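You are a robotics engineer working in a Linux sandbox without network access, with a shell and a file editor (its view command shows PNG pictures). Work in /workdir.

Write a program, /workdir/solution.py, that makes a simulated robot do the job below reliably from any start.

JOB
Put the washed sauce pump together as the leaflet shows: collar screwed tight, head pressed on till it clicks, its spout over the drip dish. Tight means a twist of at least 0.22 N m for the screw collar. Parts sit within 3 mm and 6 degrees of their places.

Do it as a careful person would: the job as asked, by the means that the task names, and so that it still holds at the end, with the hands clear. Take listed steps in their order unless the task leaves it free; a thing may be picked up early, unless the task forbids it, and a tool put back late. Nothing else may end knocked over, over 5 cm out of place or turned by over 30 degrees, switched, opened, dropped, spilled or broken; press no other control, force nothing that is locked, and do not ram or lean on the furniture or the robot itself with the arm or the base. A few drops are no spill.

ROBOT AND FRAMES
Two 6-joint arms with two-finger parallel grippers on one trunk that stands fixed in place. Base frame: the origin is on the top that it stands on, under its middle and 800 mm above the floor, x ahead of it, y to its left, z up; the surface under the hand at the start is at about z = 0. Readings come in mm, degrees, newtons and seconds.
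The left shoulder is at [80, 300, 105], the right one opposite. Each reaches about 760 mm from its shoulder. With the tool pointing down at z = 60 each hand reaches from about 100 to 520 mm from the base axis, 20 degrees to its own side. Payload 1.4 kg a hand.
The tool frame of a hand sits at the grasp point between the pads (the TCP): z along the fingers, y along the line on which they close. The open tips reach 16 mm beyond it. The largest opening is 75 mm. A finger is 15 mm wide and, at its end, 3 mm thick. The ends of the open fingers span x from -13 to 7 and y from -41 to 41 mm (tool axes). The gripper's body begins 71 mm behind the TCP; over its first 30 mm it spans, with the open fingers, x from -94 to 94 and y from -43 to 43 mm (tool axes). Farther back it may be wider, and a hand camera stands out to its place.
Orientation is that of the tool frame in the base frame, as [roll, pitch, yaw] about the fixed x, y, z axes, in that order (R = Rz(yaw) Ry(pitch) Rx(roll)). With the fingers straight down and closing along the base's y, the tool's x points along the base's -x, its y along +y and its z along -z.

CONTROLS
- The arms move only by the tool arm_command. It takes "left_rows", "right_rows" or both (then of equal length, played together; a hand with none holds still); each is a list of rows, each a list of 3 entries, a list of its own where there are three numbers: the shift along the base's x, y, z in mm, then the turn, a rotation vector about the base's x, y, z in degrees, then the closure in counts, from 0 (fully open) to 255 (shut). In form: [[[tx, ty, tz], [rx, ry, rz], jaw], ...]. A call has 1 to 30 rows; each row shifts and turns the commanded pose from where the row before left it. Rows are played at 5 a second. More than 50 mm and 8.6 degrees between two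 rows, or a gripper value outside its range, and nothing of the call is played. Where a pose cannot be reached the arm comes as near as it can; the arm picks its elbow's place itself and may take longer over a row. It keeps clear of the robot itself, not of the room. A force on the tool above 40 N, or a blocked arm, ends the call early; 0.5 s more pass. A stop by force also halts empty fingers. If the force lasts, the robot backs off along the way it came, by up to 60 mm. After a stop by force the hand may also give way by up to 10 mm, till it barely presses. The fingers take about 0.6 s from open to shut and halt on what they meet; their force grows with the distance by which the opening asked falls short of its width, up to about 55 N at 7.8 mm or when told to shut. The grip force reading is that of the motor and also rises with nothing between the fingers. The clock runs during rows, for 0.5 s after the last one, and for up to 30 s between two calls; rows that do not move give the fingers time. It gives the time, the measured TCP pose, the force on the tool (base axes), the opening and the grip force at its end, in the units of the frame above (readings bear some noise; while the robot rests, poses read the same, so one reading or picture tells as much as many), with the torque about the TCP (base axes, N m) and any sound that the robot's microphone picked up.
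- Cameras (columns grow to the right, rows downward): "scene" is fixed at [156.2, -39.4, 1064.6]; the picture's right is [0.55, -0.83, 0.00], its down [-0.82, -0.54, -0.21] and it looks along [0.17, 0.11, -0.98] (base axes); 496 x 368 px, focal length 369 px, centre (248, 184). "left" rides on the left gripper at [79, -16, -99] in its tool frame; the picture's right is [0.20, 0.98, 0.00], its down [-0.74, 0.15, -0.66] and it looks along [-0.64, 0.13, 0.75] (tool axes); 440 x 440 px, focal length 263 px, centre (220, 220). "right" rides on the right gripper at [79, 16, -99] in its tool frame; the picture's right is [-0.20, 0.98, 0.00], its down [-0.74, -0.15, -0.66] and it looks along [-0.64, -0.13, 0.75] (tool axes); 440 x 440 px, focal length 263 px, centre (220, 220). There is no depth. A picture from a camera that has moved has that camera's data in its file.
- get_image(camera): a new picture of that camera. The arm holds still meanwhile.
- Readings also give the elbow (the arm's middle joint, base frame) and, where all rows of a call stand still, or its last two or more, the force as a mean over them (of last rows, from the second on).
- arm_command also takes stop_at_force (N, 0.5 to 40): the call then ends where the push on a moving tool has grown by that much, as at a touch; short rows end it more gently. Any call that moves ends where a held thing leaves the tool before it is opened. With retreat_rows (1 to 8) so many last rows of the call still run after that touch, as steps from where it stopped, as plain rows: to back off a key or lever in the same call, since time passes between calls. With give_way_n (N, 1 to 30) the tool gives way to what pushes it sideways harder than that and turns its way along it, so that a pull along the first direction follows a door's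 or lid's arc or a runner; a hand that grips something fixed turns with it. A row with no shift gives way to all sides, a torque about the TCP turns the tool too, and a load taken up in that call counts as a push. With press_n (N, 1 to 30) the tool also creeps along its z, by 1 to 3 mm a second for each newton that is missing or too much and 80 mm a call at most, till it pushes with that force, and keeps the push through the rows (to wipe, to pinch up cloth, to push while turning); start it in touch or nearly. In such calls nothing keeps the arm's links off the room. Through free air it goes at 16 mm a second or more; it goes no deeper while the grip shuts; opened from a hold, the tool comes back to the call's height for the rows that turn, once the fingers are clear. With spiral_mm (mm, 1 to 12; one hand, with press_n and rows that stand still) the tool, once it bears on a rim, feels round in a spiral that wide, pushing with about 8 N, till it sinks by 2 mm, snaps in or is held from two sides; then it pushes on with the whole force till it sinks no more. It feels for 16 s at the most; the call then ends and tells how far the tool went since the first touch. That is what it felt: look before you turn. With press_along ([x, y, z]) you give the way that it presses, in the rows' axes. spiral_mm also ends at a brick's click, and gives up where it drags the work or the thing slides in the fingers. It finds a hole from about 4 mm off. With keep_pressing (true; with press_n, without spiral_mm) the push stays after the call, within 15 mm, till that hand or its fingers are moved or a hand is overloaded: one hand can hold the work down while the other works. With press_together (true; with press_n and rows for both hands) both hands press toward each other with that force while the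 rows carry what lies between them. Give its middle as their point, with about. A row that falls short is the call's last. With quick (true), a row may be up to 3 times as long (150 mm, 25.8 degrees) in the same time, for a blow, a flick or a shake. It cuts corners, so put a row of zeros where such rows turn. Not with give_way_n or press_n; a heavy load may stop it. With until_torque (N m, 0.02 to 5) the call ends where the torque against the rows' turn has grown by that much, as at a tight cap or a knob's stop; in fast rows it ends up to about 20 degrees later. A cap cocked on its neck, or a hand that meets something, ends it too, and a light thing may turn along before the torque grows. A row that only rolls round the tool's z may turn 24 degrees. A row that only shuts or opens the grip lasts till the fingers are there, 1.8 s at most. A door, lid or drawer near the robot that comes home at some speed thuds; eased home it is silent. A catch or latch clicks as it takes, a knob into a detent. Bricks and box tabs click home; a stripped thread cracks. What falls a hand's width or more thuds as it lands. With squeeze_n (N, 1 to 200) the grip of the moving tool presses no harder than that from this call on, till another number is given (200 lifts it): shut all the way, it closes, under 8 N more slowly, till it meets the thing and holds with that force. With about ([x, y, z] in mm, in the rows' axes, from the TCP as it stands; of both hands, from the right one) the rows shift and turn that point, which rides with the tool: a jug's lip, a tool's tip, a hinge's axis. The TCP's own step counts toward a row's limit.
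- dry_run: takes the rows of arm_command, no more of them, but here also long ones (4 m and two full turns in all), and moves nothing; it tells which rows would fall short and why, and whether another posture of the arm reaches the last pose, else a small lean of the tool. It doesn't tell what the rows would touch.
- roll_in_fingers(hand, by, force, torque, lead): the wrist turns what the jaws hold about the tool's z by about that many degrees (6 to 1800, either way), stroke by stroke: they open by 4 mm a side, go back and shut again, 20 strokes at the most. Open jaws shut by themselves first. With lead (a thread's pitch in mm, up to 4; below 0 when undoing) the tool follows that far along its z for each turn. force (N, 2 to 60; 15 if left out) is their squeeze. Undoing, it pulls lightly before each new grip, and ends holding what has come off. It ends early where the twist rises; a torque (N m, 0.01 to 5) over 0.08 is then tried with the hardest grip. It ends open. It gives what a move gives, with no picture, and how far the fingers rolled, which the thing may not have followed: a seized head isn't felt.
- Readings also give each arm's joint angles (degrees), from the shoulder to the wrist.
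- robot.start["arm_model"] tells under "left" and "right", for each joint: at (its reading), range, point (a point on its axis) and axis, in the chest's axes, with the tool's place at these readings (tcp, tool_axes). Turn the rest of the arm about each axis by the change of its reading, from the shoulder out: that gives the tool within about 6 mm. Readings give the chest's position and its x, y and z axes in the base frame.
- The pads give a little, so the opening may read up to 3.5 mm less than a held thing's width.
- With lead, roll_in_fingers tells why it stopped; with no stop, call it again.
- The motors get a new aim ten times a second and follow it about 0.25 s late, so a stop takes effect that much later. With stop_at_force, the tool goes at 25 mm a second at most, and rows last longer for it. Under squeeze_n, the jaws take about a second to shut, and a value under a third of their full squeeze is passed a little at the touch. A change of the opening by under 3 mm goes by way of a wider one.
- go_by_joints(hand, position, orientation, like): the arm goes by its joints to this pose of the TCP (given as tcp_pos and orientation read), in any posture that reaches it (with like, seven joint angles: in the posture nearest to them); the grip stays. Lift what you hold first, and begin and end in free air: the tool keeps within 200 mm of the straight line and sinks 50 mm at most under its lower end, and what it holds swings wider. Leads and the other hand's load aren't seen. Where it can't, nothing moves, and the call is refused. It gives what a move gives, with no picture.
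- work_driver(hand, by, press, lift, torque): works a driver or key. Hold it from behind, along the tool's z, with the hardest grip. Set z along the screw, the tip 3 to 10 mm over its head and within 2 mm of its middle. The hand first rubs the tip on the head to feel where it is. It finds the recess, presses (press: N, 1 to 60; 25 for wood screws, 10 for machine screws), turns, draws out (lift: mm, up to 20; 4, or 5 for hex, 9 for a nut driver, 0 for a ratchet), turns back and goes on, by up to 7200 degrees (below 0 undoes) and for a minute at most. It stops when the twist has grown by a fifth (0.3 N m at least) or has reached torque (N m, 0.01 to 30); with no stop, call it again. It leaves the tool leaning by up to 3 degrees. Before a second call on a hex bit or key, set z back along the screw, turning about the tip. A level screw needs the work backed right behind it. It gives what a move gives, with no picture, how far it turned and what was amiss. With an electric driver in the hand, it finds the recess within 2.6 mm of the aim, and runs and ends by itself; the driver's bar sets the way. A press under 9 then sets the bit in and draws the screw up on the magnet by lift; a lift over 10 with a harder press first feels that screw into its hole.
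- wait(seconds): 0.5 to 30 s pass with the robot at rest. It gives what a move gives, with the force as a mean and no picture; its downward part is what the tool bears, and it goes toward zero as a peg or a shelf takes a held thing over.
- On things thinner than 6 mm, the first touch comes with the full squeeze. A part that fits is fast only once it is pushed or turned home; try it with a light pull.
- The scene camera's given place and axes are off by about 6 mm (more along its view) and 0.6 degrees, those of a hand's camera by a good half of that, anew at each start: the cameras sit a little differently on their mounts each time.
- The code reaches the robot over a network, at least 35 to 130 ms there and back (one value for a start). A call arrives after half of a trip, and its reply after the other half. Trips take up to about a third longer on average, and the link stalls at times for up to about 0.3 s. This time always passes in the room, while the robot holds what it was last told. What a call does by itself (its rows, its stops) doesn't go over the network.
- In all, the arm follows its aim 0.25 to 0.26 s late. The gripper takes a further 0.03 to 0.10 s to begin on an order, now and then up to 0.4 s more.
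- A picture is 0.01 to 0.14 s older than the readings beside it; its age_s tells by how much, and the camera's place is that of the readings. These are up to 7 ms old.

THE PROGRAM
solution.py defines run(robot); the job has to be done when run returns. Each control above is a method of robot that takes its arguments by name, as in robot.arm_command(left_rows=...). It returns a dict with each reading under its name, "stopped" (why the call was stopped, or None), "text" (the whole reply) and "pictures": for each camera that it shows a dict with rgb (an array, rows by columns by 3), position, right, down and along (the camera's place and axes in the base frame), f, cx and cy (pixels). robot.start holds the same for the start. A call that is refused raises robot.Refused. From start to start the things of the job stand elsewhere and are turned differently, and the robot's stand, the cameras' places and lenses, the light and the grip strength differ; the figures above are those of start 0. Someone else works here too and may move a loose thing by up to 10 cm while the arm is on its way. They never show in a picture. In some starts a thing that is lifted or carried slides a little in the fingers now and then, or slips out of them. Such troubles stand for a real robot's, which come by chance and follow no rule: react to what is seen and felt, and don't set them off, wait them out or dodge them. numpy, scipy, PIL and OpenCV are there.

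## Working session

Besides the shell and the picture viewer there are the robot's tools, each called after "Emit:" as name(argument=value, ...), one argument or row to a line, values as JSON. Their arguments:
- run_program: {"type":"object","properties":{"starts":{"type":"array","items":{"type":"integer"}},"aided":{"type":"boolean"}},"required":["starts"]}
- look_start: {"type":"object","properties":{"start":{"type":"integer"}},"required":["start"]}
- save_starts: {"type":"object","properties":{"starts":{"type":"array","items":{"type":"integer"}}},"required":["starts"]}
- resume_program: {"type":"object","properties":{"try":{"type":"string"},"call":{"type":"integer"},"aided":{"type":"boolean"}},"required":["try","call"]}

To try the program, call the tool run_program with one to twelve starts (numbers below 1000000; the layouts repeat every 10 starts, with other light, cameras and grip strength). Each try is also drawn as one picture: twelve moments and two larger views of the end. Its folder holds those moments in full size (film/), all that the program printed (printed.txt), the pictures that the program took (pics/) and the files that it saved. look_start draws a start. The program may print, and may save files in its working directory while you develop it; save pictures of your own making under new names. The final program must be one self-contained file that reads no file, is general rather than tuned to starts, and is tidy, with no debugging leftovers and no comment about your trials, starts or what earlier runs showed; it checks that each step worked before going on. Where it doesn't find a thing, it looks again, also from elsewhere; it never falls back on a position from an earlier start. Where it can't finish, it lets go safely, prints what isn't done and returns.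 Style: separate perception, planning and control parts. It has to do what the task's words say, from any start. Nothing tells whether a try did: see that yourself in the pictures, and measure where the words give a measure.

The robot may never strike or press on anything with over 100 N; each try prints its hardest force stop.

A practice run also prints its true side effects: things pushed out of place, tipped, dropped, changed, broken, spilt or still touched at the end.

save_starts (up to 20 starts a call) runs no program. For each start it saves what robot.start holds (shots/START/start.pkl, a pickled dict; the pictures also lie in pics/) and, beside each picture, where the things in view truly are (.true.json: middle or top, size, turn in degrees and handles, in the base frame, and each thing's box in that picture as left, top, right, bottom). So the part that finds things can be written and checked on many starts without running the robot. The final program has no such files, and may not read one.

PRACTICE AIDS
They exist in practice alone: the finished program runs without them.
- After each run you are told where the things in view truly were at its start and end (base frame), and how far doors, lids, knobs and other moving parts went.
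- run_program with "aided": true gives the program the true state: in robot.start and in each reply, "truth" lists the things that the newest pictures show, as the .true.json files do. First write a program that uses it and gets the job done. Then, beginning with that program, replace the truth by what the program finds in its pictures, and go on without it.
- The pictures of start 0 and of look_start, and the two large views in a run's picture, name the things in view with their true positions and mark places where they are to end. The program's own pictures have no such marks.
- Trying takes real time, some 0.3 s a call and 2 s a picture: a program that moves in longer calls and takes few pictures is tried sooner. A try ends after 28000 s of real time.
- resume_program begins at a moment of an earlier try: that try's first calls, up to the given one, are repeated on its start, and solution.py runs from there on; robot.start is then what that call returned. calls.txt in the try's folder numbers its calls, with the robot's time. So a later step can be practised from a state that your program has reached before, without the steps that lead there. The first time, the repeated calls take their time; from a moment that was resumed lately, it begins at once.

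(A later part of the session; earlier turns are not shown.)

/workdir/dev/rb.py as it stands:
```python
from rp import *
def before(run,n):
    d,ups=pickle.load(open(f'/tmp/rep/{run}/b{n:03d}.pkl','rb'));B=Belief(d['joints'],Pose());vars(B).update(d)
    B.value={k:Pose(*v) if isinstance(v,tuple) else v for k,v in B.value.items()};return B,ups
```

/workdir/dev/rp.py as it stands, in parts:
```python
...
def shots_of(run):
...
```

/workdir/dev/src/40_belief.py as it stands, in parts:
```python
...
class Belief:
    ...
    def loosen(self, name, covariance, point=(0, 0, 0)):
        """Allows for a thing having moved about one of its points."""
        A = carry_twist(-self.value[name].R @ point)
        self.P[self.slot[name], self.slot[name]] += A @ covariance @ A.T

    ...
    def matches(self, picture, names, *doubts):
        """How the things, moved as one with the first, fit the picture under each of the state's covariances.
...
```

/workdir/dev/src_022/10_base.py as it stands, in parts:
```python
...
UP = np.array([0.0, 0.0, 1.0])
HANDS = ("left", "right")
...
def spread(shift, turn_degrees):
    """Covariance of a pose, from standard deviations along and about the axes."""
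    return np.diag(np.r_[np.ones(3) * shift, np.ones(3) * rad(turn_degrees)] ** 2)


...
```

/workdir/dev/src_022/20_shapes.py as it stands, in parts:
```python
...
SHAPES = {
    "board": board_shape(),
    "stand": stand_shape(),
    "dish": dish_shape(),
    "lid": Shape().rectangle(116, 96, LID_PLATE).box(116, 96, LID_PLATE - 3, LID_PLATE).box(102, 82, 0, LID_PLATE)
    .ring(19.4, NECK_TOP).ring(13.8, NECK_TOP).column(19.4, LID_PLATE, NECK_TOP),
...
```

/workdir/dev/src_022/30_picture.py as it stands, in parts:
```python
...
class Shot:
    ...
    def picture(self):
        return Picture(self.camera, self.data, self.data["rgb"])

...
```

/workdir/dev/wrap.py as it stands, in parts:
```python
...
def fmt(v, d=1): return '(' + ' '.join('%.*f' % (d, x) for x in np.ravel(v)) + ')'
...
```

View /workdir/dev/v/a.png

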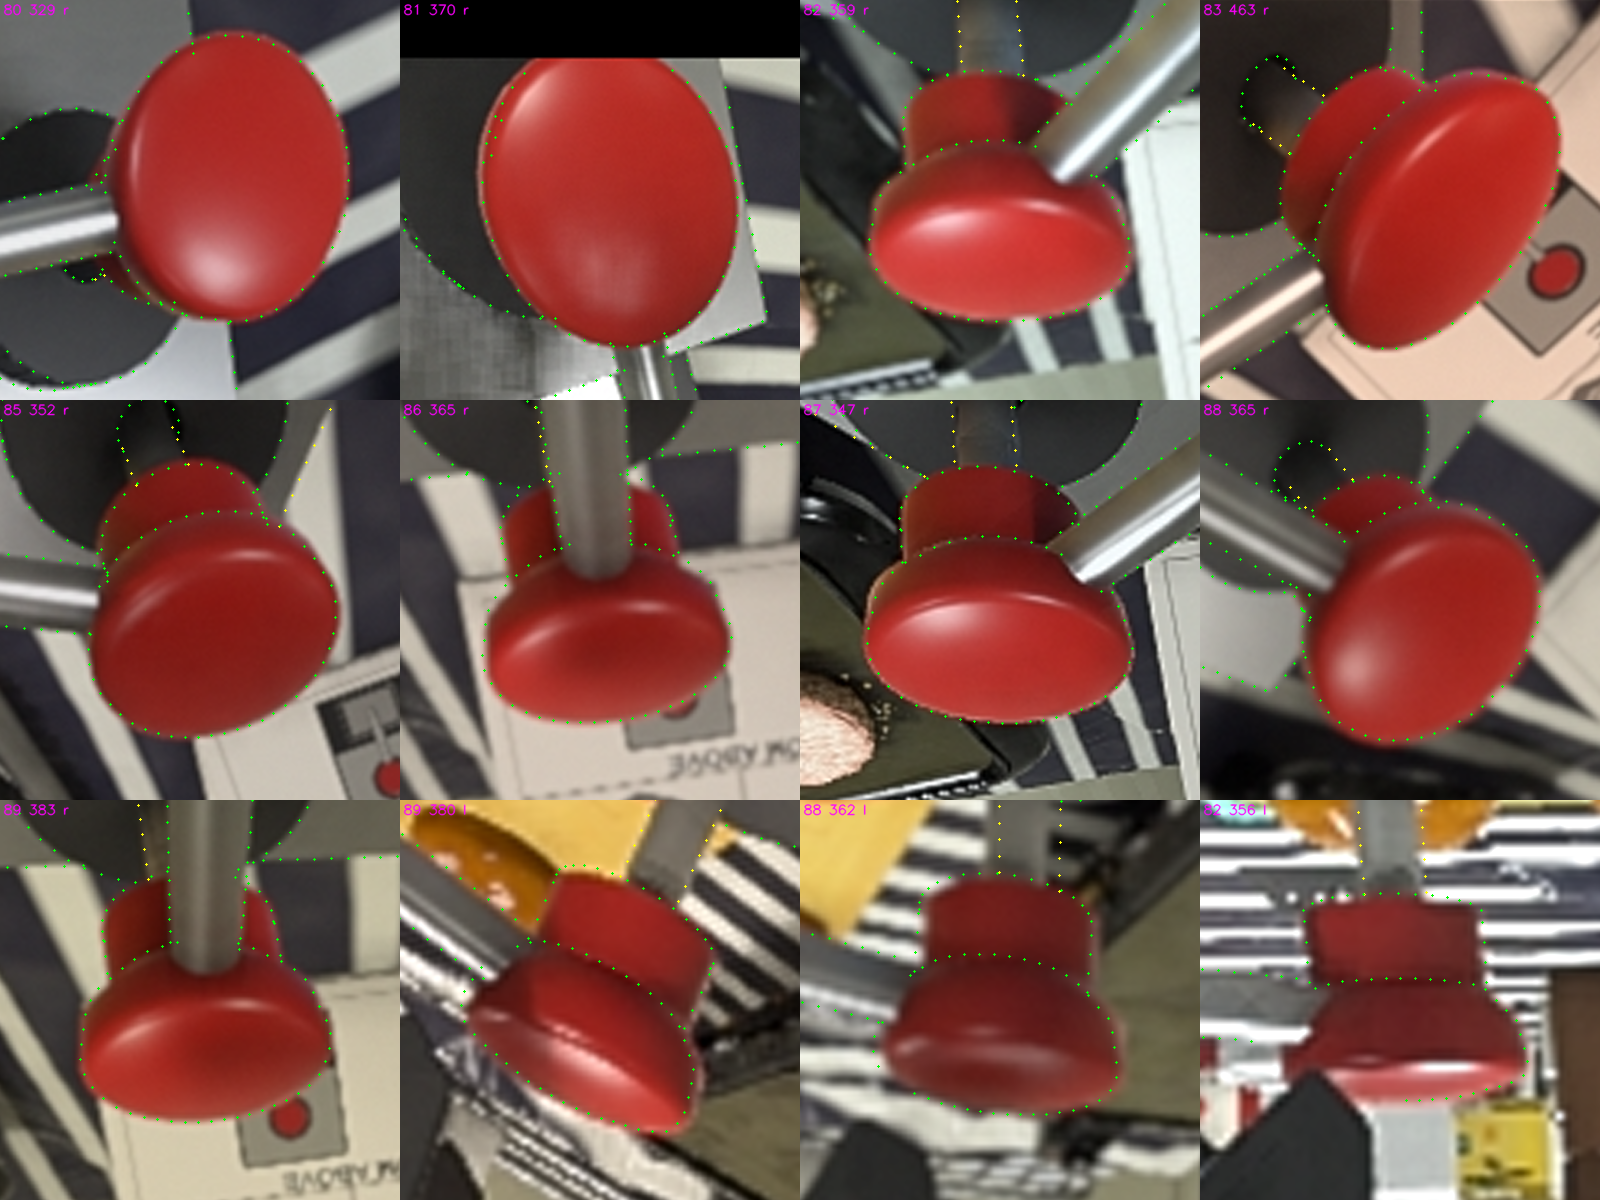

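```bash
cd /workdir/dev; sed -n 1,400p src/60_plan.py
```

```text
# =====================================================================================
# Planning: room to move, grasps, views and routes
# =====================================================================================

class NoWay(Trouble):
    """The arm cannot get there."""


@lru_cache(maxsize=None)
def hand_balls(gap):
    """Balls (x, y, z, radius) around the gripper and its camera; all but the fingertips have some slack."""
    finger = [(x, 1.5, 14.5, 1.8) for x in (-10, -2.5, 5)] + [(x, 2.5, 4, 2.5) for x in (-15, -5, 5)] + \
        [(x, 4, -10, 5) for x in (-23, -10, 3)] + [(x, 7, -25, 9) for x in (-33, -16, 0)] + \
        [(x, 11, -45, 14) for x in (-46, -24, -2)]
    balls = [(x, side * (gap / 2 + y), z, r) for x, y, z, r in finger for side in (1, -1)]
    balls += [(x, y, -84, 27) for x in (-72, -40, -6) for y in (-40, 0, 40)]
    balls += [(-44, 0, z, 44) for z in (-125, -166, -200)]
    return np.array(balls + [(82, 14, -104, 24), (82, -14, -104, 24), (45, 0, -112, 24)])


def arm_balls(hand, q, gap):
    """Centres and radii of balls around an arm, for any number of postures."""
    points, axes, tool = chain(hand, q)
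    shoulder, elbow, wrist, hub = (points[..., j, :] for j in range(1, 5))
    bracket = elbow + 55 * unit(np.cross(wrist - elbow, axes[..., 2, :]))
    links = [bracket + t * (wrist - bracket) for t in (0, 0.25, 0.5, 0.75, 1)]
    links += [0.4 * shoulder + 0.6 * elbow, elbow, hub, hub + 70 * axes[..., 4, :]]
    balls = hand_balls(round(gap))
    return np.concatenate([tool(balls[:, :3]), np.stack(links, -2)], -2), np.r_[balls[:, 3], [50] * len(links)]


MOUNTS = Shape().drum(45, 0, 1100, (30, 0)).drum(72, 0, 150, (60, 300)).drum(72, 0, 150, (60, -300))
LEAFLET = Shape().box(400, 620, -100, 330, (200, 0))
LEFT_BORDER = Shape().box(900, 400, -100, 1000, (330, 520)).drum(42, 0, 60, (-50, 255)).box(290, 60, 0, 32, (165, 248))


class Room:
    """All that one arm has to keep clear of, as things stand now or with the other arm parked."""

    def __init__(self, belief, hand, without=(), parked=False):
        self.hand, self.belief = hand, belief
        board = belief.pose("board").p
        self.obstacles = [(MOUNTS, Pose()), (RISER, Pose(board)), (LEFT_BORDER, Pose(board)),
                          (LEAFLET, Pose((board[0] + 215, board[1] - 50, CLOTH_Z), spin(1, rad(15))))]
        self.obstacles += [(SHAPES[name], belief.pose(name)) for name in belief.things()
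                           if name not in without and belief.root(name) != hand]
        self.load = [belief.value[name](SHAPES[name].cloud) for name in belief.things()
                     if name not in without and belief.parent[name] == hand]
        other = other_hand(hand)
        centres, radii = arm_balls(other, PARKED[other] if parked else belief.joints[other], belief.gaps[other])
        self.other = centres[radii > 12], radii[radii > 12] + 15

    def distance(self, points, radii):
        """For each ball, its least distance to anything."""
        least = points[..., 2].copy()
        for shape, pose in self.obstacles:
            local = pose.local(points)
            near = norm(local - shape.middle, axis=-1) - shape.extent - radii < 40
            if near.any():
                least[near] = np.minimum(least[near], shape.distance(local[near]))
        apart = cdist(points.reshape(-1, 3), self.other[0]) - self.other[1]
        return np.minimum(least, apart.min(1).reshape(least.shape)) - radii

    def distances(self, q, gap, floor=-np.inf):
        """How far the balls of the arm and its load stay from everything in these true postures, and above a floor."""
        points, radii = arm_balls(self.hand, q, gap)
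        for cloud in self.load:
            points = np.concatenate([points, forward(self.hand, q)(cloud)], -2)
            radii = np.r_[radii, np.zeros(len(cloud))]
        shoulder, elbow = np.moveaxis(chain(self.hand, q)[0][..., 1:3, None, :], -3, 0)
        out, along = points - shoulder, unit(elbow - shoulder)
        upper_arm = norm(out - along * (out * along).sum(-1, keepdims=True).clip(0, LINKS[1, 2]), axis=-1) - 52
        apart = np.minimum(self.distance(points, radii), np.where(radii < 30, upper_arm - radii, np.inf))
        return np.concatenate([apart, points[..., 2] - radii - floor], -1)

    def clearance(self, q, gap, floor):
        return self.distances(q, gap, floor).min(-1)

    def merit(self, stages, slant=0.3):
        """Rates candidates that each pass through some stages of (tool poses, gap). Unfit ones get -inf.

        The line on which the fingers close may slant by so much.
        """
        postures, margins = zip(*(inverse(self.hand, tool) for tool, _ in stages))
        margin = np.degrees(np.min(margins, 0))
        fit = (margin > 1) & (np.abs(np.array(postures) - postures[0]).max((0, -1)) < rad(50))
        fit &= (np.abs(stages[0][0].R[..., 2, 1]) <= slant) & (wrist_reach(self.hand, np.array(postures)).min(0) > 55)
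        tips, body = np.full(margin.shape, 3.0), np.full(margin.shape, 12.0)
        for q, (_, gap) in zip(postures, stages):
            if fit.any():
                distances = self.distances(q[fit], gap)
                tips[fit] = np.minimum(tips[fit], distances[:, :FINGERTIP_BALLS].min(1))
                body[fit] = np.minimum(body[fit], distances[:, FINGERTIP_BALLS:].min(1))
                fit &= np.minimum(tips, body) > -3
        merit = np.interp(margin, (1, 4, 14), (-3, 1, 3.5)) + np.interp(tips, (-3, 0.5, 3), (-7, 0, 1)) + \
            np.interp(body, (-3, 0.5, 12), (-7, 0, 3))
        return np.where(fit, merit, -np.inf)

    def route(self, goal, gap, floor):
        """Postures (as read) by which the arm gets to `goal` above the loose things, with as much room as there is."""
        error = self.belief.value[self.hand][OFFSET]
        ends = np.array([self.belief.joints[self.hand], goal])
        at_ends, tips = self.distances(ends + error, gap, floor), forward(self.hand, ends).p
        for seed, (room, growth) in enumerate(((20, 0.2), (14, 0.1), (9, 0.04), (5, 0))):
            def free(q):
                away = cdist(forward(self.hand, q).p, tips) + 100 * cdist(q, ends)
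                needed = np.minimum(room, (at_ends - 2 + growth * away[..., None]).min(1))
                return (self.distances(q + error, gap, floor) >= needed).all(1) & (wrist_reach(self.hand, q) > 50)

            path = connect(ends, self.waypoints(ends, seed), free)
            if path:
                return path
        raise NoWay(f"the {self.hand} arm finds no free way")

    def waypoints(self, ends, seed):
        """Postures above and behind both ends, and random ones in between."""
        random, tools = np.random.default_rng(seed), forward(self.hand, ends)
        near = [inverse(self.hand, tools.moved(up * UP - back * tools.axis))[0]
                for up, back in ((30, 0), (60, 0), (100, 0), (20, 40), (60, 60))]
        between = ends[0] + np.outer(random.uniform(-0.2, 1.2, 600).clip(0, 1), ends[1] - ends[0])
        scatter = random.standard_normal((600, 6)) * random.uniform(0.05, 0.5, (600, 1))
        nodes = np.vstack([*near, PARKED[self.hand], between + scatter])
        return nodes[(np.minimum(nodes - JOINT_LOW, JOINT_HIGH - nodes) > rad(3)).all(1)]


def connect(ends, nodes, free):
    """The cheapest chain of straight, free joint moves from one end to the other; None if there is none."""
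    def passable(a, b):
        return free(np.linspace(a, b, 3 + int(np.abs(a - b).max() / rad(1.5)))).all()

    if passable(*ends):
        return [ends[1]]
    nodes = np.vstack([ends, nodes[free(nodes)][:90]])
    cost, checked = cdist(nodes * JOINT_EFFORT, nodes * JOINT_EFFORT) ** 1.2 + 0.15, set()
    for _ in range(300):
        before = dijkstra(cost, indices=1, return_predecessors=True)[1]
        if before[0] < 0:
            break
        path = [0]
        while path[-1] != 1:
            path.append(before[path[-1]])
        for a, b in zip(path, path[1:]):
            if (a, b) not in checked and not passable(nodes[a], nodes[b]):
                cost[a, b] = cost[b, a] = 0
                break
            checked.add((a, b))
        else:
            return list(nodes[path[1:]])
    return None


FINGERTIP_BALLS = 18
TRAVEL_Z, SURVEY_Z = 85.0, 150.0
JOINT_EFFORT = np.array([1, 1, 1, 0.6, 0.6, 0.3])
PARKED = {"left": inverse("left", Pose((275, 305, 385), tool_axes(0, rad(-62))))[0],
          "right": inverse("right", Pose((255, -400, 290), tool_axes(rad(-20), rad(-42))))[0]}


def other_hand(hand):
    return HANDS[hand == "left"]


@dataclass(frozen=True)
class Grip:
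    """A way to hold a part: across `width` at `height` on the z axis of a frame in it, `bite` beyond the TCP.

    The pads lay the part's axes named in `squares` parallel to them; `across` limits the headings by their cosine.
    """
    width: float
    height: float
    bite: float
    bonus: float = 0.0
    squares: tuple = (2,)
    across: tuple = (0.0, 1.0)
    pad_x: float = -3.0
    frame: Pose = Pose()

    @property
    def point(self):
        return self.frame(self.height * UP)

    @property
    def opening(self):
        return min(self.width + 22, FULL_OPENING)


@dataclass(frozen=True)
class Part:
    """Where a part belongs on its base. It first meets something `entry` above that seat and is let go `drop` above."""
    base: str
    seat: tuple
    entry: float
    drop: float
    symmetry: int
    grips: tuple
    over_stem: bool = False


ROUND = 36
PARTS = {
    "dish": Part("stand", (*POCKET_AT, 7.5), 7, 0, 2,
                 (Grip(68.7, 19.5, 7, 1, (1, 2), (0, 0.01)), Grip(68.7, 19.5, 10, 0, (1, 2), (0, 0.01)),
                  Grip(48.5, 19.5, 7, 1, (0, 2), (0.999, 1)))),
    "lid": Part("stand", (*PAN_AT, 90), 10, 0, 2, (Grip(38.8, 23, 8, 1), Grip(38.8, 24, 10))),
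    "barrel": Part("lid", (0, 0, -56), 85, 14, ROUND, (Grip(37.3, 86.5, 6, 1, ()), Grip(27.3, 68, 6))),
    "ball": Part("barrel", (0, 0, 4), 84, 85, ROUND,
                 (Grip(14, 7, 11, 1, (), pad_x=-1), Grip(14, 7, 12, 0, (), pad_x=1))),
    "spring": Part("barrel", (0, 0, 20), 68, 53, ROUND, (Grip(18.4, 31, 6, 1), Grip(18.4, 32, 10))),
    "piston": Part("barrel", (0, 0, 60), 28, 0, ROUND, (Grip(10, 62, 4, 1), Grip(10, 62, 11))),
    "collar": Part("lid", (0, 0, 26), 39, 0, ROUND, (Grip(52.3, 12, 6, 1), Grip(52.3, 12, 9)), True),
    "head": Part("stand", (*PAN_AT, 152), 13, 0, 1, (Grip(39, 27.5, 4, 1, ()),), True),
}
PASSING_GRIPS = {"dish": (Grip(68.7, 9, 7, 0, (1, 2), (0, 0.01)), Grip(48.5, 9, 7, 1, (0, 2), (0.999, 1))),
                 "collar": (Grip(52.3, 8, 6),),
                 "head": tuple(Grip(9.7, 44, bite, 13 - bite, (1,), frame=Pose(21 * UP, spin(0, np.pi / 2)))
                               for bite in (12, 13))}
COLLAR_TIGHT_Z, HEAD_CATCH, HEAD_DEPTH = 17.5, 6.0, 16.5
HEADINGS = rad(np.arange(ROUND) * 360 / ROUND)
LEANS = rad([-165, -150, -130, -115, -100, -90, -80, -70, -60, -50, -43, -36, -30, -24, -17, -10, 0, 10, 20, 35, 45, 55,
             65, 80, 95, 110, 120, 130, 150, 165, 180])
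HOVER, CLEAR, STAND_OFF, BACK_OFF, LIFT = 7.0, 19.0, 55.0, 35.0, 45.0


def seat_error(belief, name):
    """How a part lies against its seat: its shift, its tilt, and its turn from the nearest way that fits."""
    part = PARTS[name]
    pose = (belief.pose(part.base) @ Pose(part.seat)).inv() @ belief.pose(name)
    turn = 0.0 if part.symmetry == ROUND else wrap(pose.yaw, 2 * np.pi / part.symmetry)
    return pose.p, np.arccos(min(pose.axis[2], 1)), turn


def head_error(belief):
    """How far the head stands beside the pump's axis, and by how much its spout is turned from the dish."""
    return norm(belief.pose("lid").local(belief.pose("head").p)[:2]), seat_error(belief, "head")[2]


def plan_straightening(belief):
    """The swing about the piston's foot that sets the piston upright and has the head on it face the dish."""
    lid = belief.pose("lid")
    foot = lid(np.add(PARTS["barrel"].seat, PARTS["piston"].seat))
    R = exp(-head_error(belief)[1] * lid.axis) @ swing(unit(belief.pose("head").p - foot), lid.axis)
    return Pose(foot, R) @ Pose(-foot)


@dataclass
class Grasp:
    merit: float = -np.inf
    hand: str = None
    grip: Grip = None
    tool: Pose = None


def grasp_poses(grip):
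    """Tool poses in the part's frame, by lean and heading."""
    R = tool_axes(HEADINGS[None], LEANS[:, None])
    return grip.frame @ Pose(grip.height * UP - R @ (grip.pad_x, 0, grip.bite), R)


@lru_cache(maxsize=None)
def grasp_merits(name, grip):
    """Rates the grasps on the part alone: only the pads may touch it, and a spout should be out of the way."""
    tools, balls = grasp_poses(grip), hand_balls(round(grip.width + 3))
    fit = (SHAPES[name].distance(tools(balls[:, :3])) - balls[:, 3]).min(-1) > -0.5
    fit &= (grip.across[0] <= np.abs(np.cos(HEADINGS))) & (np.abs(np.cos(HEADINGS)) <= grip.across[1])
    merits = np.where(fit, grip.bonus - np.minimum(4 * (LEANS[:, None] - rad(-10)) ** 2, 3), -np.inf)
    if name == "head":
        shut, *coming = (gripper_shape(round(gap)).distance(backed(tools, away).inv()(SPOUT)).min(-1) for gap, away in
                         ((grip.width + 3, 0), (grip.opening, 0), (grip.opening, 12), (grip.opening, 25)))
        merits = np.where((shut > 1.5) & (np.min(coming, 0) > 5.5), merits - np.interp(shut, (2, 6), (1.5, 0)), -np.inf)
        eyes = tools(MOUNT["left"].p * (1, 0, 1))
        merits -= 3 * (np.abs(np.arctan2(eyes[..., 0], -eyes[..., 1])) < rad(27)) * (grip in PARTS[name].grips)
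    return merits


def backed(tool, distance):
    return tool.moved(-distance * tool.axis)


def sunk(point):
    """How much lower than on the cloth a part lies that is gripped at this point."""
    return max(CLOTH_Z + 5 - point[2], 0)


def pick_merits(room, pose, grip):
    """Rates the grasps on a part that lies at `pose`, by lean and heading."""
    tools, lower = pose @ grasp_poses(grip), sunk(pose(grip.point))
    stages = [(backed(tools, d), grip.opening) for d in (0, 15, 35, STAND_OFF + lower)]
    stages += [(tools.moved(h * UP), grip.width) for h in (LIFT / 2, LIFT + lower)]
    return room.merit(stages) - 30 * tools.R[..., 2, 1] ** 2


def place_merits(room, grip, tools, axis, entry, drop):
    """Rates tool poses that have the part on its seat."""
    last = tools.moved(drop * axis)
    stages = [(tools.moved(h * axis), grip.width) for h in (drop, (drop + entry) / 2, entry + CLEAR)]
    return room.merit(stages + [(backed(last, d), grip.opening) for d in (0, 15, BACK_OFF)])


def seat_merits(room, name, grip):
    """Rates the grasps by how well they let the part be put on its seat."""
    part = PARTS[name]
    seat = room.belief.pose(part.base) @ Pose(part.seat)
    merits = place_merits(room, grip, seat @ grasp_poses(grip), seat.axis, part.entry, part.drop)
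    return np.max([np.roll(merits, shift, 1) for shift in range(0, ROUND, ROUND // part.symmetry)], 0)


def best_grasp(name, merits):
    """The best grasp on a part, given ratings of the room that the arm has, by (hand, grip)."""
    merits = {(hand, grip): merit + grasp_merits(name, grip) for (hand, grip), merit in merits.items()}
    hand, grip = max(merits, key=lambda key: merits[key].max())
    choice = np.unravel_index(merits[hand, grip].argmax(), merits[hand, grip].shape)
    return Grasp(merits[hand, grip][choice], hand, grip, grasp_poses(grip)[choice])


def surface_under(belief, points):
    """The height of the board or the cloth under each set of points; NaN across an edge."""
    board = belief.pose("board")
    beyond = np.abs(board.local(points)[..., :2]).max(-1) - BOARD_SIZE / 2
    on_cloth = (beyond > 2) & (points[..., 0] > board.p[0] - 125) & (np.abs(points[..., 1] - board.p[1]) < 300)
    return np.select([(beyond < -2).all(-1), on_cloth.all(-1)], [BOARD_Z, CLOTH_Z], np.nan)


def footprint(cloud):
    """Points round and all over the ground that a thing covers."""
    hull = ConvexHull(cloud[:, :2])
    rim = cloud[hull.vertices, :2]
    rim = np.vstack([np.linspace(a, b, 1 + int(norm(b - a) / 12), endpoint=False)
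                     for a, b in zip(rim, np.roll(rim, 1, 0))])
    grid = np.mgrid[-96:97:12, -96:97:12].reshape(2, -1).T
    inside = (grid @ hull.equations[:, :2].T + hull.equations[:, 2]).max(1) < -4
    return np.pad(np.vstack([rim, grid[inside]]), ((0, 0), (0, 1)))


def free_spots(belief, name, attitude, count):
    """Some well-spread places between the arms to set the part down, each with the turns that fit there."""
    room, board, spots = Room(belief, "left", [name], parked=True), belief.pose("board").p, []
    cloud = Pose(np.zeros((ROUND, 3)), spin(2, HEADINGS))(footprint(attitude(SHAPES[name].cloud)))
    sizes = np.zeros(cloud.shape[1])
    for x in np.arange(-110, 170, 15):
        for y in np.arange(-250, 130, 15):
            points = cloud + (board[0] + x, board[1] + y, 0)
            heights = surface_under(belief, points)
            if np.isfinite(heights).any():
                z = np.nanmax(heights)
                low, middle, high = (room.distance(points + (BOARD_Z + h) * UP, sizes).min(1) for h in (6, 18, 40))
                clear = (heights == z) & (low > 5.5) & (middle > 12) & (high > 15)
                if clear.any():
                    spot = standing(board[0] + x, board[1] + y, z)
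                    spots.append((norm(spot.p[:2] - (330, 20)) - 2 * clear.sum() - 3 * high[clear].mean(), spot, clear))
    chosen = []
    for _, spot, clear in sorted(spots, key=lambda entry: entry[0]):
        if all(norm(spot.p - other.p) > 35 for other, _ in chosen):
            chosen.append((spot, clear))
    return chosen[:count]


def stopovers(belief, name, overturned):
    """Poses in which the part may be set down, each with the turns about its own axis that fit."""
    found = free_spots(belief, name, Pose(), 14)
    if overturned and name in FALLEN:
        for spot, clear in free_spots(belief, name, FALLEN[name][0], 4):
            found += [(spot @ Pose(R=spin(2, heading)) @ FALLEN[name][0], np.ones(ROUND, bool))
                      for heading in HEADINGS[::3][clear[::3]]]
    return found


def fresh_pick_merits(rooms, name, grips, failed):
    """Rates the grasps on a loose part by (hand, grip), lower where they are like ones that failed."""
    picking = {(hand, grip): pick_merits(room, room.belief.pose(name), grip)
               for hand, room in rooms.items() for grip in grips}
    for grasp in failed:
        shun(picking, grasp, (0.5, 2.5))
    return picking


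def shun(merits, grasp, penalties):
    """Lowers the ratings of a hand's grasps: by the first penalty if unlike the given one, up to the second."""
    for hand, grip in merits:
        likeness = (grasp_poses(grip).R * grasp.tool.R).sum((-1, -2))
        merits[hand, grip] -= (hand == grasp.hand) * np.interp(likeness, (2.3, 3), penalties)


def plan_transfer(belief, name, failed):
    """A grasp that takes the part to its seat, or to the other hand, or to a spot (also returned) on the way."""
    rooms = {hand: Room(belief, hand, [name], parked=True) for hand in HANDS}
    picking = fresh_pick_merits(rooms, name, PARTS[name].grips, failed)
    ways = list(picking)
    seating = {way: seat_merits(rooms[way[0]], name, way[1]) for way in ways}
    best = best_grasp(name, {way: picking[way] + seating[way] for way in ways})
    if best.merit > 8:
        return best, None
    overturned = belief.pose(name).axis[2] < 0.7
    if overturned and name in PASSING_GRIPS:
        with suppress(NoWay):
            return plan_passing(belief, name, fresh_pick_merits(rooms, name, PASSING_GRIPS[name], failed)), None
    merit, goal = best.merit + 3, None
    for spot, clear in stopovers(belief, name, overturned):
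        there = {way: pick_merits(rooms[way[0]], spot, way[1]) for way in ways}
```

```bash
cd /workdir/dev; sed -n 400,560p src/60_plan.py
```

```text
        there = {way: pick_merits(rooms[way[0]], spot, way[1]) for way in ways}
        for turn in np.flatnonzero(clear):
            first, second = (best_grasp(name, {way: other[way] + np.roll(there[way], -turn, 1) for way in ways})
                             for other in (picking, seating))
            both = min(first.merit + 3, second.merit) + 0.1 * (first.merit + second.merit - 26)
            if both > merit:
                merit, best, goal = both, first, spot @ Pose(R=spin(2, HEADINGS[turn]))
    if not np.isfinite(best.merit):
        raise Trouble(f"neither hand can take the {name} to its place")
    return best, goal


def hands_apart(tools, gap, other_tool, other_gap):
    """For each tool pose, how far that hand stays from another one."""
    balls, others = hand_balls(round(gap)), hand_balls(round(other_gap))
    centres = tools(balls[:, :3])
    apart = (cdist(centres.reshape(-1, 3), other_tool(others[:, :3])) - others[:, 3]).min(1)
    return (apart.reshape(centres.shape[:-1]) - balls[:, 3]).min(-1)


def plan_meeting(belief, name, held):
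    """A pose in the air where the other hand can take over a part that is held by this grasp, and how it does."""
    taker, random = other_hand(held.hand), np.random.default_rng(0)
    rooms = {hand: Room(belief, hand, [name], parked=True) for hand in HANDS}
    places = Pose(random.uniform((240, -130, 150), (420, 170, 280), (12000, 3)),
                  Rotation.from_quat(random.standard_normal((12000, 4))).as_matrix())
    leaving = [(backed(held.tool, d), held.grip.width + 24) for d in (0, 15, BACK_OFF)]
    giving = rooms[held.hand].merit([(places @ tool, gap) for tool, gap in leaving], 1) - places.p[:, 2] / 80
    places, giving = places[giving > 3], giving[giving > 3]
    taking = {}
    for grip in PARTS[name].grips:
        tools = grasp_poses(grip)
        apart = np.min([hands_apart(backed(tools, d), grip.opening, held.tool, held.grip.width) for d in (0, 20, 45)] +
                       [hands_apart(tools, grip.width, *stage) for stage in leaving], 0)
        onward = np.maximum(seat_merits(rooms[taker], name, grip), np.where(np.abs(LEANS) < rad(37), -4, -20)[:, None])
        taking[taker, grip] = np.where(apart > 3, onward + np.interp(apart, (3, 20), (0, 5)), -np.inf)
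    own, sizes = arm_balls(held.hand, inverse(held.hand, places @ held.tool)[0], held.grip.width)
    best = (-np.inf,)
    for _ in range(25 if len(giving) else 0):
        grasp = best_grasp(name, taking)
        shun(taking, grasp, (0, 1.5))
        tools = places @ grasp.tool
        merits = rooms[taker].merit([(backed(tools, d), grasp.grip.opening) for d in (0, STAND_OFF)], 1)
        other, radii = arm_balls(taker, inverse(taker, tools)[0], grasp.grip.opening)
        links = norm(own[:, sizes > 40, None] - other[:, None, radii > 40], axis=-1).min((1, 2))
        merits += giving + grasp.merit + np.interp(links, (110, 170), (-20, 0))
        best = max(best, (merits.max(), places[merits.argmax()], grasp), key=lambda entry: entry[0])
    if best[0] < 0:
        raise NoWay(f"the hands cannot pass the {name} between them")
    return best[1:]


def plan_passing(belief, name, picking):
    """A grasp on an overturned part from which the other hand can take it over the right way up."""
    for _ in range(8):
        grasp = best_grasp(name, picking)
        shun(picking, grasp, (0.5, 4))
        if np.isfinite(grasp.merit):
            with suppress(NoWay):
                plan_meeting(belief, name, grasp)
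                return grasp
    raise NoWay(f"the {name} cannot be turned over")


def plan_rest(belief, name, hand, grip):
    """A free spot on which a hand can set down the part that it holds."""
    room, best = Room(belief, hand, [name], parked=True), (-np.inf, None)
    for spot, clear in stopovers(belief, name, True):
        poses = spot @ Pose(np.zeros((clear.sum(), 3)), spin(2, HEADINGS[clear]))
        merits = place_merits(room, grip, poses @ belief.value[name].inv(), UP, 6, 0) + 6 * spot.axis[2]
        best = max(best, (merits.max(), poses[merits.argmax()]), key=lambda entry: entry[0])
    if best[1] is None:
        raise NoWay(f"there is no room to set the {name} down")
    return best[1]


def plan_strokes(belief, grip):
    """Hand, lean and the first and last heading (in the lid's frame) of the longest stroke round the collar."""
    tools = belief.pose("lid") @ Pose(belief.value["collar"].p) @ grasp_poses(grip)
    best = (0,)
    for hand in HANDS:
        merits = Room(belief, hand, ["collar"], parked=True).merit(
            [(tools, FULL_OPENING), (tools.moved(-4 * UP), FULL_OPENING), (backed(tools, BACK_OFF), FULL_OPENING)])
        q = inverse(hand, tools)[0]
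        for least in (3, 0, -4):
            fit = (merits > least) & (np.abs(q - np.roll(q, 1, 1)).max(-1) < rad(25))
            for i, j in np.argwhere(fit):
                steps = np.roll(fit[i], -j)[:15].cumprod().sum() - 1
                if steps > 2:
                    best = max(best, (20 + 2 * least + steps - 6 * abs(LEANS[i]), hand, LEANS[i],
                                      HEADINGS[j] + HEADINGS[steps], HEADINGS[j]))
    if len(best) == 1:
        raise Trouble("neither hand can turn the collar")
    return best[1:]


def view_poses(hand, targets, distances, random):
    """Random tool poses whose camera has the targets in the free part of its picture."""
    count = len(targets)
    R = tool_axes(random.uniform(-np.pi, np.pi, count), random.uniform(rad(-60), rad(50), count)) @ \
        spin(0, random.normal(0, 0.2, count))
    sight = unit(np.c_[random.uniform(-0.3, 0.3, count), random.uniform(-0.5, -0.25, count), np.ones(count)])
    away = -(R @ MOUNT[hand].R @ sight[..., None])[..., 0]
    tools = Pose(targets + distances[:, None] * away - R @ MOUNT[hand].p, R)
    q, margin = inverse(hand, tools)
    fit = (margin > rad(7)) & (wrist_reach(hand, q) > 70)
    return tools[fit], q[fit], away[fit], distances[fit]


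def plan_view(belief, hand, name, target, prefer, keep_off=()):
    """Readings at which the hand's camera sees a thing at `target`. `prefer` rates the directions to look from."""
    random, count, room = np.random.default_rng(2), 30000, Room(belief, hand)
    screens = [(shape, at) for shape, at, _ in belief.blockers(hand, name)
               if shape.distance(at.local(target)) > 3 and norm(at.p - belief.pose(hand).p) > 1]
    tools, q, away, distance = view_poses(hand, np.tile(target, (count, 1)), random.uniform(130, 400, count), random)
    merit = prefer(away) - distance / 100 - 0.3 * norm((q - belief.joints[hand]) * JOINT_EFFORT, axis=1)
    eyes = target + distance[:, None] * away
    for batch in np.array_split(np.argsort(-merit), 1 + len(merit) // 300):
        for i in batch[room.clearance(q[batch], FULL_OPENING, TRAVEL_Z) > 22]:
            points, radii = arm_balls(hand, q[i], FULL_OPENING)
            if all((cdist(points, centres) - radii[:, None] - sizes).min() > 35 for centres, sizes in keep_off) and \
                    not any(shape.hides(at.local(target[None]), at.local(eyes[i]), 1.0)[0] for shape, at in screens):
                return belief.readings_for(hand, tools[i])
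    raise NoWay(f"the {hand} camera has no view of that")


def plan_survey(belief, hands, cells, count, floor, distances, seed):
    """Postures, as (hand, readings), from which the cameras together see the cells best."""
    random, views = np.random.default_rng(seed), []
    screens = [(shape, at) for shape, at, _ in belief.blockers("scene") if shape in (SHAPES["stand"], RISER)]
    for hand in hands:
        tools, q, _, _ = view_poses(hand, random.choice(cells, 9000), random.uniform(*distances, 9000), random)
        for i in np.flatnonzero(Room(belief, hand, parked=True).clearance(q[:900], FULL_OPENING, floor) > 25):
            camera = tools[i] @ MOUNT[hand]
            local, rays = camera.local(cells), camera.p - cells
            x, y = local[:, :2].T / np.maximum(local[:, 2], 1)
            free = (np.abs(x) < 0.78) & (y > -0.78) & ((y < -0.2) | ((np.abs(x) < 0.2) & (y < 0.35)))
            for shape, pose in screens:
                free &= ~shape.hides(pose.local(cells), pose.local(camera.p), 0)
            nearness = np.exp(-(norm(rays, axis=1) / (1.25 * distances[1])) ** 2)
            views.append((hand, q[i], free * np.maximum(unit(rays)[:, 2], 0) ** 1.5 * nearness))
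    need, chosen = np.ones(len(cells)), []
    for _ in range(count if views else 0):
        hand, q, quality = max(views, key=lambda view: view[2] @ need)
        need = need * (1 - quality) ** 2.5
        chosen.append((hand, q))
        views = [view for view in views if view[0] != hand or np.abs(view[1] - q).max() > rad(25)] or views
    return chosen
```

```bash
cd /workdir/dev; timeout 550 python3 replay.py 027_start84 | tail -2; cat > q2.py <<'E'
from rb import *
run='027_start84';S={s.n:s for s in shots_of(run)}
for n in (313,315,321,324,325,328,336,339,347):
    B,ups=before(run,n);pic=S[n].picture()
    out=[]
    for size in (0,1,2,3):
        U=copy.deepcopy(B)
        if B.parent['head'] in HANDS: U.loosen('head',size**2*spread((3,.3,3),(1,6,1)),27.5*UP)
        else: U.loosen('head',size**2*spread((4,4,.5),(.5,.5,4)) if size<2 else spread(4,4*size),SHAPES['head'].middle)
        for m in B.matches(pic,['head'],U.P): out.append('%.2f/%d %s'%(m.support,m.count,fmt(np.r_[m.twist[:3],np.degrees(m.twist[3:])],0)))
    print(n,S[n].camera[0],' | '.join(out))
E
python3 q2.py
```

```text
313 l 0.30/116 (0 -1 -0 -0 0 -0) | 0.44/116 (-1 -3 0 -0 -0 -4) | 0.71/116 (3 2 -3 2 -4 -1) | 0.72/116 (1 -3 -0 2 -9 -7)
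315 l 0.29/113 (-0 -1 -1 -0 0 -0) | 0.36/113 (-1 -6 -0 -0 -0 -1) | 0.66/113 (3 3 -4 2 -4 2) | 0.65/113 (3 2 -3 2 -5 -1)
321 l 0.30/106 (0 -1 -2 -0 -1 0) | 0.61/106 (4 5 -2 6 -5 -0) | 0.62/106 (3 4 -2 5 -5 -1) | 0.64/106 (4 5 -2 6 -5 -1)
324 l 0.58/106 (-0 0 -0 -0 0 -0) | 0.59/106 (-1 0 0 -0 0 -1) | 0.60/106 (-1 0 0 -0 1 -1) | 0.58/106 (-1 0 0 -0 1 -1)
325 r 0.41/68 (0 -1 -2 0 0 0) | 0.50/68 (1 -2 2 -4 -3 1) | 0.72/68 (-4 3 1 -2 3 -4) | 0.75/68 (-4 3 1 -2 4 -4)
328 r 0.35/62 (0 -0 -0 -0 -0 -1) | 0.45/62 (-3 4 1 3 2 1) | 0.63/62 (-3 2 1 -2 2 -3) | 0.69/62 (-3 3 1 -2 3 -4)
336 r 0.38/63 (0 -0 -0 -0 -0 -0) | 0.54/63 (-3 5 2 5 3 1) | 0.71/63 (-3 3 1 -2 2 -4) | 0.73/63 (-3 3 1 -2 3 -4)
339 r 0.38/61 (0 -0 -0 0 -0 0) | 0.52/61 (-3 4 2 3 2 0) | 0.62/61 (-3 3 2 -2 2 -3) | 0.64/61 (-3 4 2 1 2 -6)
347 r 0.31/62 (0 -0 -0 -0 -0 -0) | 0.53/62 (-3 4 2 5 3 1) | 0.66/62 (-3 2 1 -2 2 -3) | 0.73/62 (-3 2 1 -2 4 -3)
```

```bash
cd /workdir/dev; grep -H " shows " ../runs/0{16,22,27}_start*/trace.txt | sed 's/.*runs\///; s/\/trace.txt:/ /; s/  */ /g' | awk '{print $1,$2,$5,$6}' | tr '\n' '|'; echo; sed -n 1,301p src/50_find.py
```

```text
016_start50 178 spring True|016_start50 180 spring True|016_start50 355 head True|016_start51 355 collar True|016_start51 357 collar True|016_start52 165 dish None|016_start52 250 ball True|016_start52 420 collar True|016_start52 422 collar True|016_start52 897 collar False|016_start53 383 head False|016_start54 152 ball None|016_start54 154 ball None|016_start55 288 collar False|016_start56 44 dish False|016_start57 257 collar True|016_start57 259 collar True|016_start57 846 collar True|016_start58 122 ball True|016_start58 124 ball True|016_start59 72 dish False|016_start59 197 ball True|016_start59 446 head False|016_start59 467 head True|022_start60 152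 spring True|022_start64 126 ball None|022_start64 128 ball None|027_start80 146 spring True|027_start80 148 spring True|027_start80 294 head True|027_start81 146 ball True|027_start82 331 head True|027_start84 124 ball None|027_start84 126 ball None|027_start84 313 head True|027_start84 315 head True|027_start85 156 ball True|027_start88 122 ball True|027_start88 124 ball True|027_start88 294 head True|


# =====================================================================================
# Perception: finding things whose place is not known
# =====================================================================================

TILE = 60.0
ROUND_PARTS = ("barrel", "ball", "spring", "piston", "collar")


def find_board(belief, shot):
    """Puts the board, the largest blue thing in the scene camera's picture, into the belief."""
    picture, camera = shot.board_picture(), belief.pose("scene camera")
    count, labels, stats, _ = cv2.connectedComponentsWithStats((picture.rgb[..., 0] > 120).astype(np.uint8))
    if count < 2 or stats[1:, cv2.CC_STAT_AREA].max() < 1000:
        return False
    pixels = np.argwhere(labels == 1 + stats[1:, cv2.CC_STAT_AREA].argmax())[:, ::-1]
    rays = np.c_[(pixels - picture.centre) / picture.f, np.ones(len(pixels))] @ camera.R.T
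    points = camera.p + rays * (BOARD_Z - camera.p[2]) / rays[:, 2:]
    (x, y), _, turn = cv2.minAreaRect(points[:, :2].astype(np.float32))
    belief.put("board", standing(x, y, CLOTH_Z, wrap(rad(turn), np.pi / 2) - np.pi / 2),
               spread((12, 12, 0.3), (0.05, 0.05, 5)))
    return belief.see_board_roughly(picture) > 0


@dataclass(frozen=True)
class Sought:
    """How a thing is searched for: the look of some points on it, the grid's step, and its turns about z.

    It rates at `least` where it is, and lower where it is not.
    """
    look: str
    marks: np.ndarray
    least: float
    step: float
    turns: np.ndarray = (0.0,)


def marks_on(radius, *heights):
    return np.vstack([radius * spin(2, rad(np.arange(0, 360, 60)))[:, :, 0] + z * UP for z in heights])


def turns(step, whole):
    return rad(np.arange(0, whole, step))


SOUGHT = {
    "stand": Sought("red", np.array([(x, -14.5, z) for x in (-30, 0, 30) for z in (47, 75)]), 0.55, 6, turns(7.5, 360)),
    "lid": Sought("plain", marks_on(40, LID_PLATE + 0.5), 0.85, 5, turns(7.5, 180)),
    "head": Sought("red", marks_on(10, 27), 0.75, 4, turns(15, 360)),
    "dish": Sought("plain", marks_on(18, 12), 0.9, 4, turns(10, 180)),
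    "collar": Sought("dark", marks_on(17, 12), 0.7, 3),
    "barrel": Sought("white", marks_on(14.2, 30, 60, 88.5), 0.75, 3),
    "spring": Sought("glinting", marks_on(9.8, 12, 25, 38), 0.55, 2.5),
    "piston": Sought("dark", marks_on(8, 13.6), 0.65, 2.5),
    "ball": Sought("glinting", marks_on(1, 7), 0.52, 2),
}


class View:
    """A picture from a known camera pose, in which the robot and the things already found are masked.

    If it is to show one of those things, only what lies before that is masked.
    """

    def __init__(self, picture, belief, of=None):
        self.picture, self.camera = picture, belief.pose(picture.camera + " camera")
        self.blockers, self.riser = belief.blockers(picture.camera, of), Pose(belief.pose("board").p)
        far = norm(belief.pose(of)(SHAPES[of].middle) - self.camera.p) + 15 if of else np.inf
        free = np.ones(picture.rgb.shape[:2], np.float32)
        for shape, pose, _ in self.blockers:
            for solid in shape.solids[1:None if of else 2] if shape in (SHAPES["board"], RISER) else shape.solids:
                local = self.camera.local(pose(solid.cloud))
                if (local[:, 2] > 5).sum() > 2 and norm(local, axis=1).min() < far:
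                    corners = picture.project(local[local[:, 2] > 5]).round().astype(np.int32)
                    cv2.fillConvexPoly(free, cv2.convexHull(corners), 0)
        self.free = packed(cv2.erode(free, np.ones((7, 7), np.uint8)))
        self.layers = {}

    def layer(self, blur, look):
        """The smeared edges, the mask, and the likeness to a look where that is not masked."""
        if (blur, look) not in self.layers:
            free = self.free[..., None] / PACKING
            edges = cv2.GaussianBlur(self.picture.crests[..., :2] * free, (0, 0), blur) * (2.4 * blur / PACKING)
            edges /= np.maximum(norm(edges, axis=-1, keepdims=True), 1)
            self.layers[blur, look] = packed(np.dstack([edges, free, free * self.picture.likeness(look)[..., None]]))
        return self.layers[blur, look]

    def worth(self, points):
        """How well the view shows what lies about the points."""
        local = self.camera.local(points)
        shown = sample(self.free, self.picture.project(local)[None])[0] * (local[:, 2] > 40)
        shown *= ~RISER.hides(self.riser.local(points), self.riser.local(self.camera.p), -4)
        return shown.mean() * min(1.0, (self.picture.f / norm(local, axis=1).mean()) ** 1.5)

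    def evidence(self, name, pose, shifts):
        """For each shift of the thing: the share of its edges in view, that of them that shows, and the same
        for its marks."""
        shape, sought, picture = SHAPES[name], SOUGHT[name], self.picture
        eye, shifts = pose.local(self.camera.p), (shifts @ self.camera.R).astype(np.float32)
        points, tangents = shape.outline(eye)[:2]
        chosen = np.flatnonzero(~shape.hides(points, eye, -0.4))
        chosen = chosen[np.linspace(0, len(chosen) - 1, 48).astype(int)]
        local = self.camera.local(pose(points[chosen]))
        normals = doubled(picture.normals(local, tangents[chosen] @ pose.R.T @ self.camera.R)).astype(np.float32)
        layer = self.layer(1.5 if sought.step * picture.f < 3 * local[:, 2].mean() else 2.5, sought.look)
        values = sample(layer, picture.project(local[:, None].astype(np.float32) + shifts))
        marks = sought.marks[(shape.distance(sought.marks) < -2) | ~shape.hides(sought.marks, eye, -0.4)]
        marked = np.zeros((2, len(shifts)))
        if len(marks):
            marked = sample(layer, picture.project(self.camera.local(pose(marks))[:, None] + shifts)).mean(0).T[2:]
        return np.array([values[..., 2].mean(0), np.einsum("nkc,nc->k", values[..., :2], normals) / 48, *marked])


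def resting_height(board, points, reach):
    """About how high a thing rests whose underside reaches so far around each point."""
    beyond = np.abs(board.local(points)[..., :2]).max(-1) - BOARD_SIZE / 2
    return np.interp(beyond, (0, reach), (BOARD_Z, CLOTH_Z)) * (points[..., 0] > board.p[0] + RISER_EDGE - 5)


def rate(views, name, pose, shifts):
    """How much the views speak for the thing being at `pose`, moved by each of the shifts."""
    around = pose(SHAPES[name].middle) + shifts[::max(1, len(shifts) // 16)]
    worths = np.array([view.worth(around) for view in views])
    total = np.zeros((4, len(shifts)))
    for i in np.argsort(-worths)[:7]:
        if worths[i] > 0.02:
            nearness = min(1.0, (views[i].picture.f / norm(views[i].camera.p - pose.p)) ** 1.5)
            total += nearness * views[i].evidence(name, pose, shifts)
    return total[1] / (total[0] + 0.5) + 0.4 * total[3] / (total[2] + 0.3)


def shows(view, name, pose):
    """Whether one view shows the thing within a few mm of `pose`; None if too little of that place is in view."""
    edges_seen, edges, marks_seen, marks = view.evidence(name, pose, np.mgrid[-4:5:2, -4:5:2, :1].reshape(3, -1).T)
    if edges_seen.max() < 0.3:
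        return None
    return bool((edges / (edges_seen + 0.05) + 0.4 * marks / (marks_seen + 0.05)).max() > SOUGHT[name].least)


def wrong_way_up(belief, picture):
    """Whether the collar shows its wide mouth where its small hole should be, or the other way round."""
    pose, camera = belief.pose("collar"), belief.pose(picture.camera + " camera")
    facing = unit(pose.local(camera.p) - SHAPES["collar"].middle)[2]
    rings = [Outline(picture, camera, Shape().ring(radius, COLLAR_TOP * (facing > 0)), pose,
                     belief.blockers(picture.camera, "collar")) for radius in (COLLAR_HOLE, COLLAR_MOUTH)]
    if abs(facing) < 0.2 or min(map(len, rings)) < 9:
        return False
    hole, mouth = (fit_outlines([ring], spread(1.5, 1)).support for ring in rings)
    return (mouth - hole) * np.sign(facing) > 0.3


def work_area(belief, step, around=None, front=-260):
    """A grid over the table within the arms' reach, or over as much of it as lies `around` a point."""
    board = belief.pose("board")
    x, y = np.meshgrid(np.arange(front + step / 2, 220, step), np.arange(-340 + step / 2, 255, step))
    points = board.p + np.c_[x.ravel(), y.ravel(), np.zeros(x.size)]
    points[:, 2] = resting_height(board, points, 1) + 6
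    points = points[points[:, 0] + step / 2 > 80]
    if around is None:
        return points
    distances = norm((points - around)[:, :2], axis=1)
    return points[distances < distances.min() + 115 + step / 2]


def propose(views, board, name, attitudes, tiles, count):
    """The likeliest poses of the thing on a grid over the tiles, as (rating, pose)."""
    step, found = SOUGHT[name].step, []
    ticks = np.arange(-TILE / 2, TILE / 2, step)
    grid = np.stack(np.meshgrid(ticks, ticks, [0.0]), -1).reshape(-1, 3)
    for tile in tiles:
        spots = tile + grid
        spots[:, 2] = resting_height(board, spots, 0.6 * np.ptp(SHAPES[name].cloud[:, 0]) / 2)
        for attitude in attitudes:
            ratings = rate(views, name, attitude.moved(spots.mean(0)), spots - spots.mean(0))
            found.append((ratings.max(), attitude.moved(spots[ratings.argmax()])))
    chosen = []
    for rating, pose in sorted(found, key=lambda entry: -entry[0]):
        if len(chosen) < count and all(norm(pose.p - other.p) > 2 * step or norm(pose.R - other.R) > 0.5
                                       for _, other in chosen):
            chosen.append((rating, pose))
    return chosen


def resting_doubt(board, name, pose, leaning):
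    """How a thing may be turned and raised, about its middle: more so where it lies across the board's edge."""
    beyond = np.abs(board.local(pose(SHAPES[name].cloud))[:, :2]).max(-1) - BOARD_SIZE / 2
    height, tilt = (2.5, 5) if leaning or beyond.min() < 1 and beyond.max() > -1 else (0.5, 0.6)
    if name in ("stand", "head") or pose.p[2] < CLOTH_Z - 10:
        height, tilt = max(height, 1.5), max(tilt, 2.5)
    doubt = spread((3, 3, height), (tilt, tilt, 5))
    if name in ROUND_PARTS:
        across = np.eye(6)
        across[3:, 3:] -= np.outer(pose.axis, pose.axis)
        doubt = across @ doubt @ across.T
    return doubt


@dataclass
class Find:
    rating: float = 0.0
    pose: Pose = None
    leaning: bool = False


def refine(views, board, name, pose, leaning=False):
    """Lays the thing on the edges of all views at once. Unusual attitudes are rated a little lower."""
    shape = SHAPES[name]
    if name == "head" and norm((pose.p - board(HEAD_PEG))[:2]) < 9 and pose.axis[2] > 0.9 and not leaning:
        pose = Pose(board(HEAD_PEG), pose.R)
    best = sorted(views, key=lambda view: -view.worth(pose(shape.cloud)))[:8]
    for share in (1, 0.3):
        outlines = [Outline(view.picture, view.camera, shape, pose, view.blockers) for view in best]
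        outlines = [outline for outline in outlines if len(outline) > 8]
        if outlines:
            A = carry_twist(-pose.R @ shape.middle)
            doubt = share * A @ resting_doubt(board, name, pose, leaning) @ A.T
            pose = pose.nudged(fit_outlines(outlines, doubt, 1.3).twist)
    rating = rate(views, name, pose, np.zeros((1, 3)))[0]
    return Find(rating - 0.04 * leaning - 0.02 * (pose.axis[2] < 0.7), pose, leaning)


def lean(views, name, pose):
    """Tries ever smaller tilts and shifts, as for a thing that rests on something else."""
    random, middle, best = np.random.default_rng(0), Pose(SHAPES[name].middle), (-np.inf, pose)
    for size in (1, 0.6, 0.35, 0.2):
        centre = best[1] @ middle
        shifts = np.vstack([0 * UP, size * random.normal(4 * UP * (size == 1), 7, (250, 3))])
        for turn in np.vstack([0 * UP, random.normal(0, rad(14) * size, (40, 3))]):
            turned = Pose(centre.p, exp(turn) @ centre.R) @ middle.inv()
            ratings = rate(views, name, turned, shifts)
            best = max(best, (ratings.max(), turned.moved(shifts[ratings.argmax()])), key=lambda entry: entry[0])
    return best[1]


def locate(views, board, name, tiles, dropped):
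    """How the thing lies best on these tiles: upright if the views clearly show that, else in any attitude."""
    def candidates(attitude, angles, count):
        attitudes = [Pose(R=spin(2, angle)) @ attitude for angle in angles]
        return [refine(views, board, name, pose) for _, pose in propose(views, board, name, attitudes, tiles, count)]

    found = candidates(Pose(), SOUGHT[name].turns, 4)
    if name not in ("stand", "ball") and (dropped or max(find.rating for find in found) < SOUGHT[name].least + 0.17):
        for attitude in FALLEN.get(name, []):
            found += candidates(attitude, SOUGHT[name].turns if attitude.axis[2] < -0.9 else turns(12, 360), 3)
        found.sort(key=lambda find: -find.rating)
        found += [refine(views, board, name, lean(views, name, find.pose), True) for find in found[:4]]
    return max(found, key=lambda find: find.rating)


class Survey:
    """Pictures from all round, gone through again and again as more things are found in them."""

    def __init__(self, belief, shots):
        self.belief, self.shots = belief, shots
        self.pictures = [shot.picture() for shot in shots]

    def replay(self, pictures):
        """Gives the pictures one by one, with the belief's arms as they stood for each."""
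        now = dict(self.belief.joints), dict(self.belief.gaps)
        for shot, picture in zip(self.shots, pictures):
            self.belief.read(shot.joints, shot.gaps)
            yield picture
        self.belief.read(*now)

    def calibrate(self):
        """Finds the arms' errors roughly from the board's blue, beginning with the fullest views of it."""
        belief = self.belief
        shown = [len(Outline(picture, belief.pose(picture.camera + " camera"), BOARD_PLATE, belief.pose("board"),
                             belief.blockers(picture.camera, "board"))) for picture in self.replay(self.pictures)]
        order = np.argsort(shown)[::-1]
        self.shots, self.pictures = ([items[i] for i in order] for items in (self.shots, self.pictures))
        for picture in self.replay(shot.board_picture() for shot in self.shots):
            belief.see_board_roughly(picture)
        self.views()

    def views(self):
        """Fits all that is known to the pictures, without counting them as seen yet."""
        doubt, views = self.belief.P.copy(), []
        for picture in self.replay(self.pictures):
            self.belief.look(picture)
            views.append(View(picture, self.belief))
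        self.belief.P = doubt
        return views

    def find(self, names, tiles, dropped=False):
        """Puts the things into the belief anew. Gives the names of those that do not show; they stay as they were."""
        belief, missing = self.belief, []
        former = {name: belief.value.pop(name) for name in names if name in belief.value}
        for name in names:
            find = locate(self.views(), belief.pose("board"), name, tiles, dropped)
            if find.rating < SOUGHT[name].least:
                missing.append(name)
                continue
            belief.put(name, find.pose, np.zeros((6, 6)))
            doubt = resting_doubt(belief.pose("board"), name, find.pose, find.leaning)
            belief.loosen(name, 0.15 * doubt, SHAPES[name].middle)
        for picture in self.replay(self.pictures):
            belief.look(picture)
        belief.value.update({name: former[name] for name in missing if name in former})
        return missing
```

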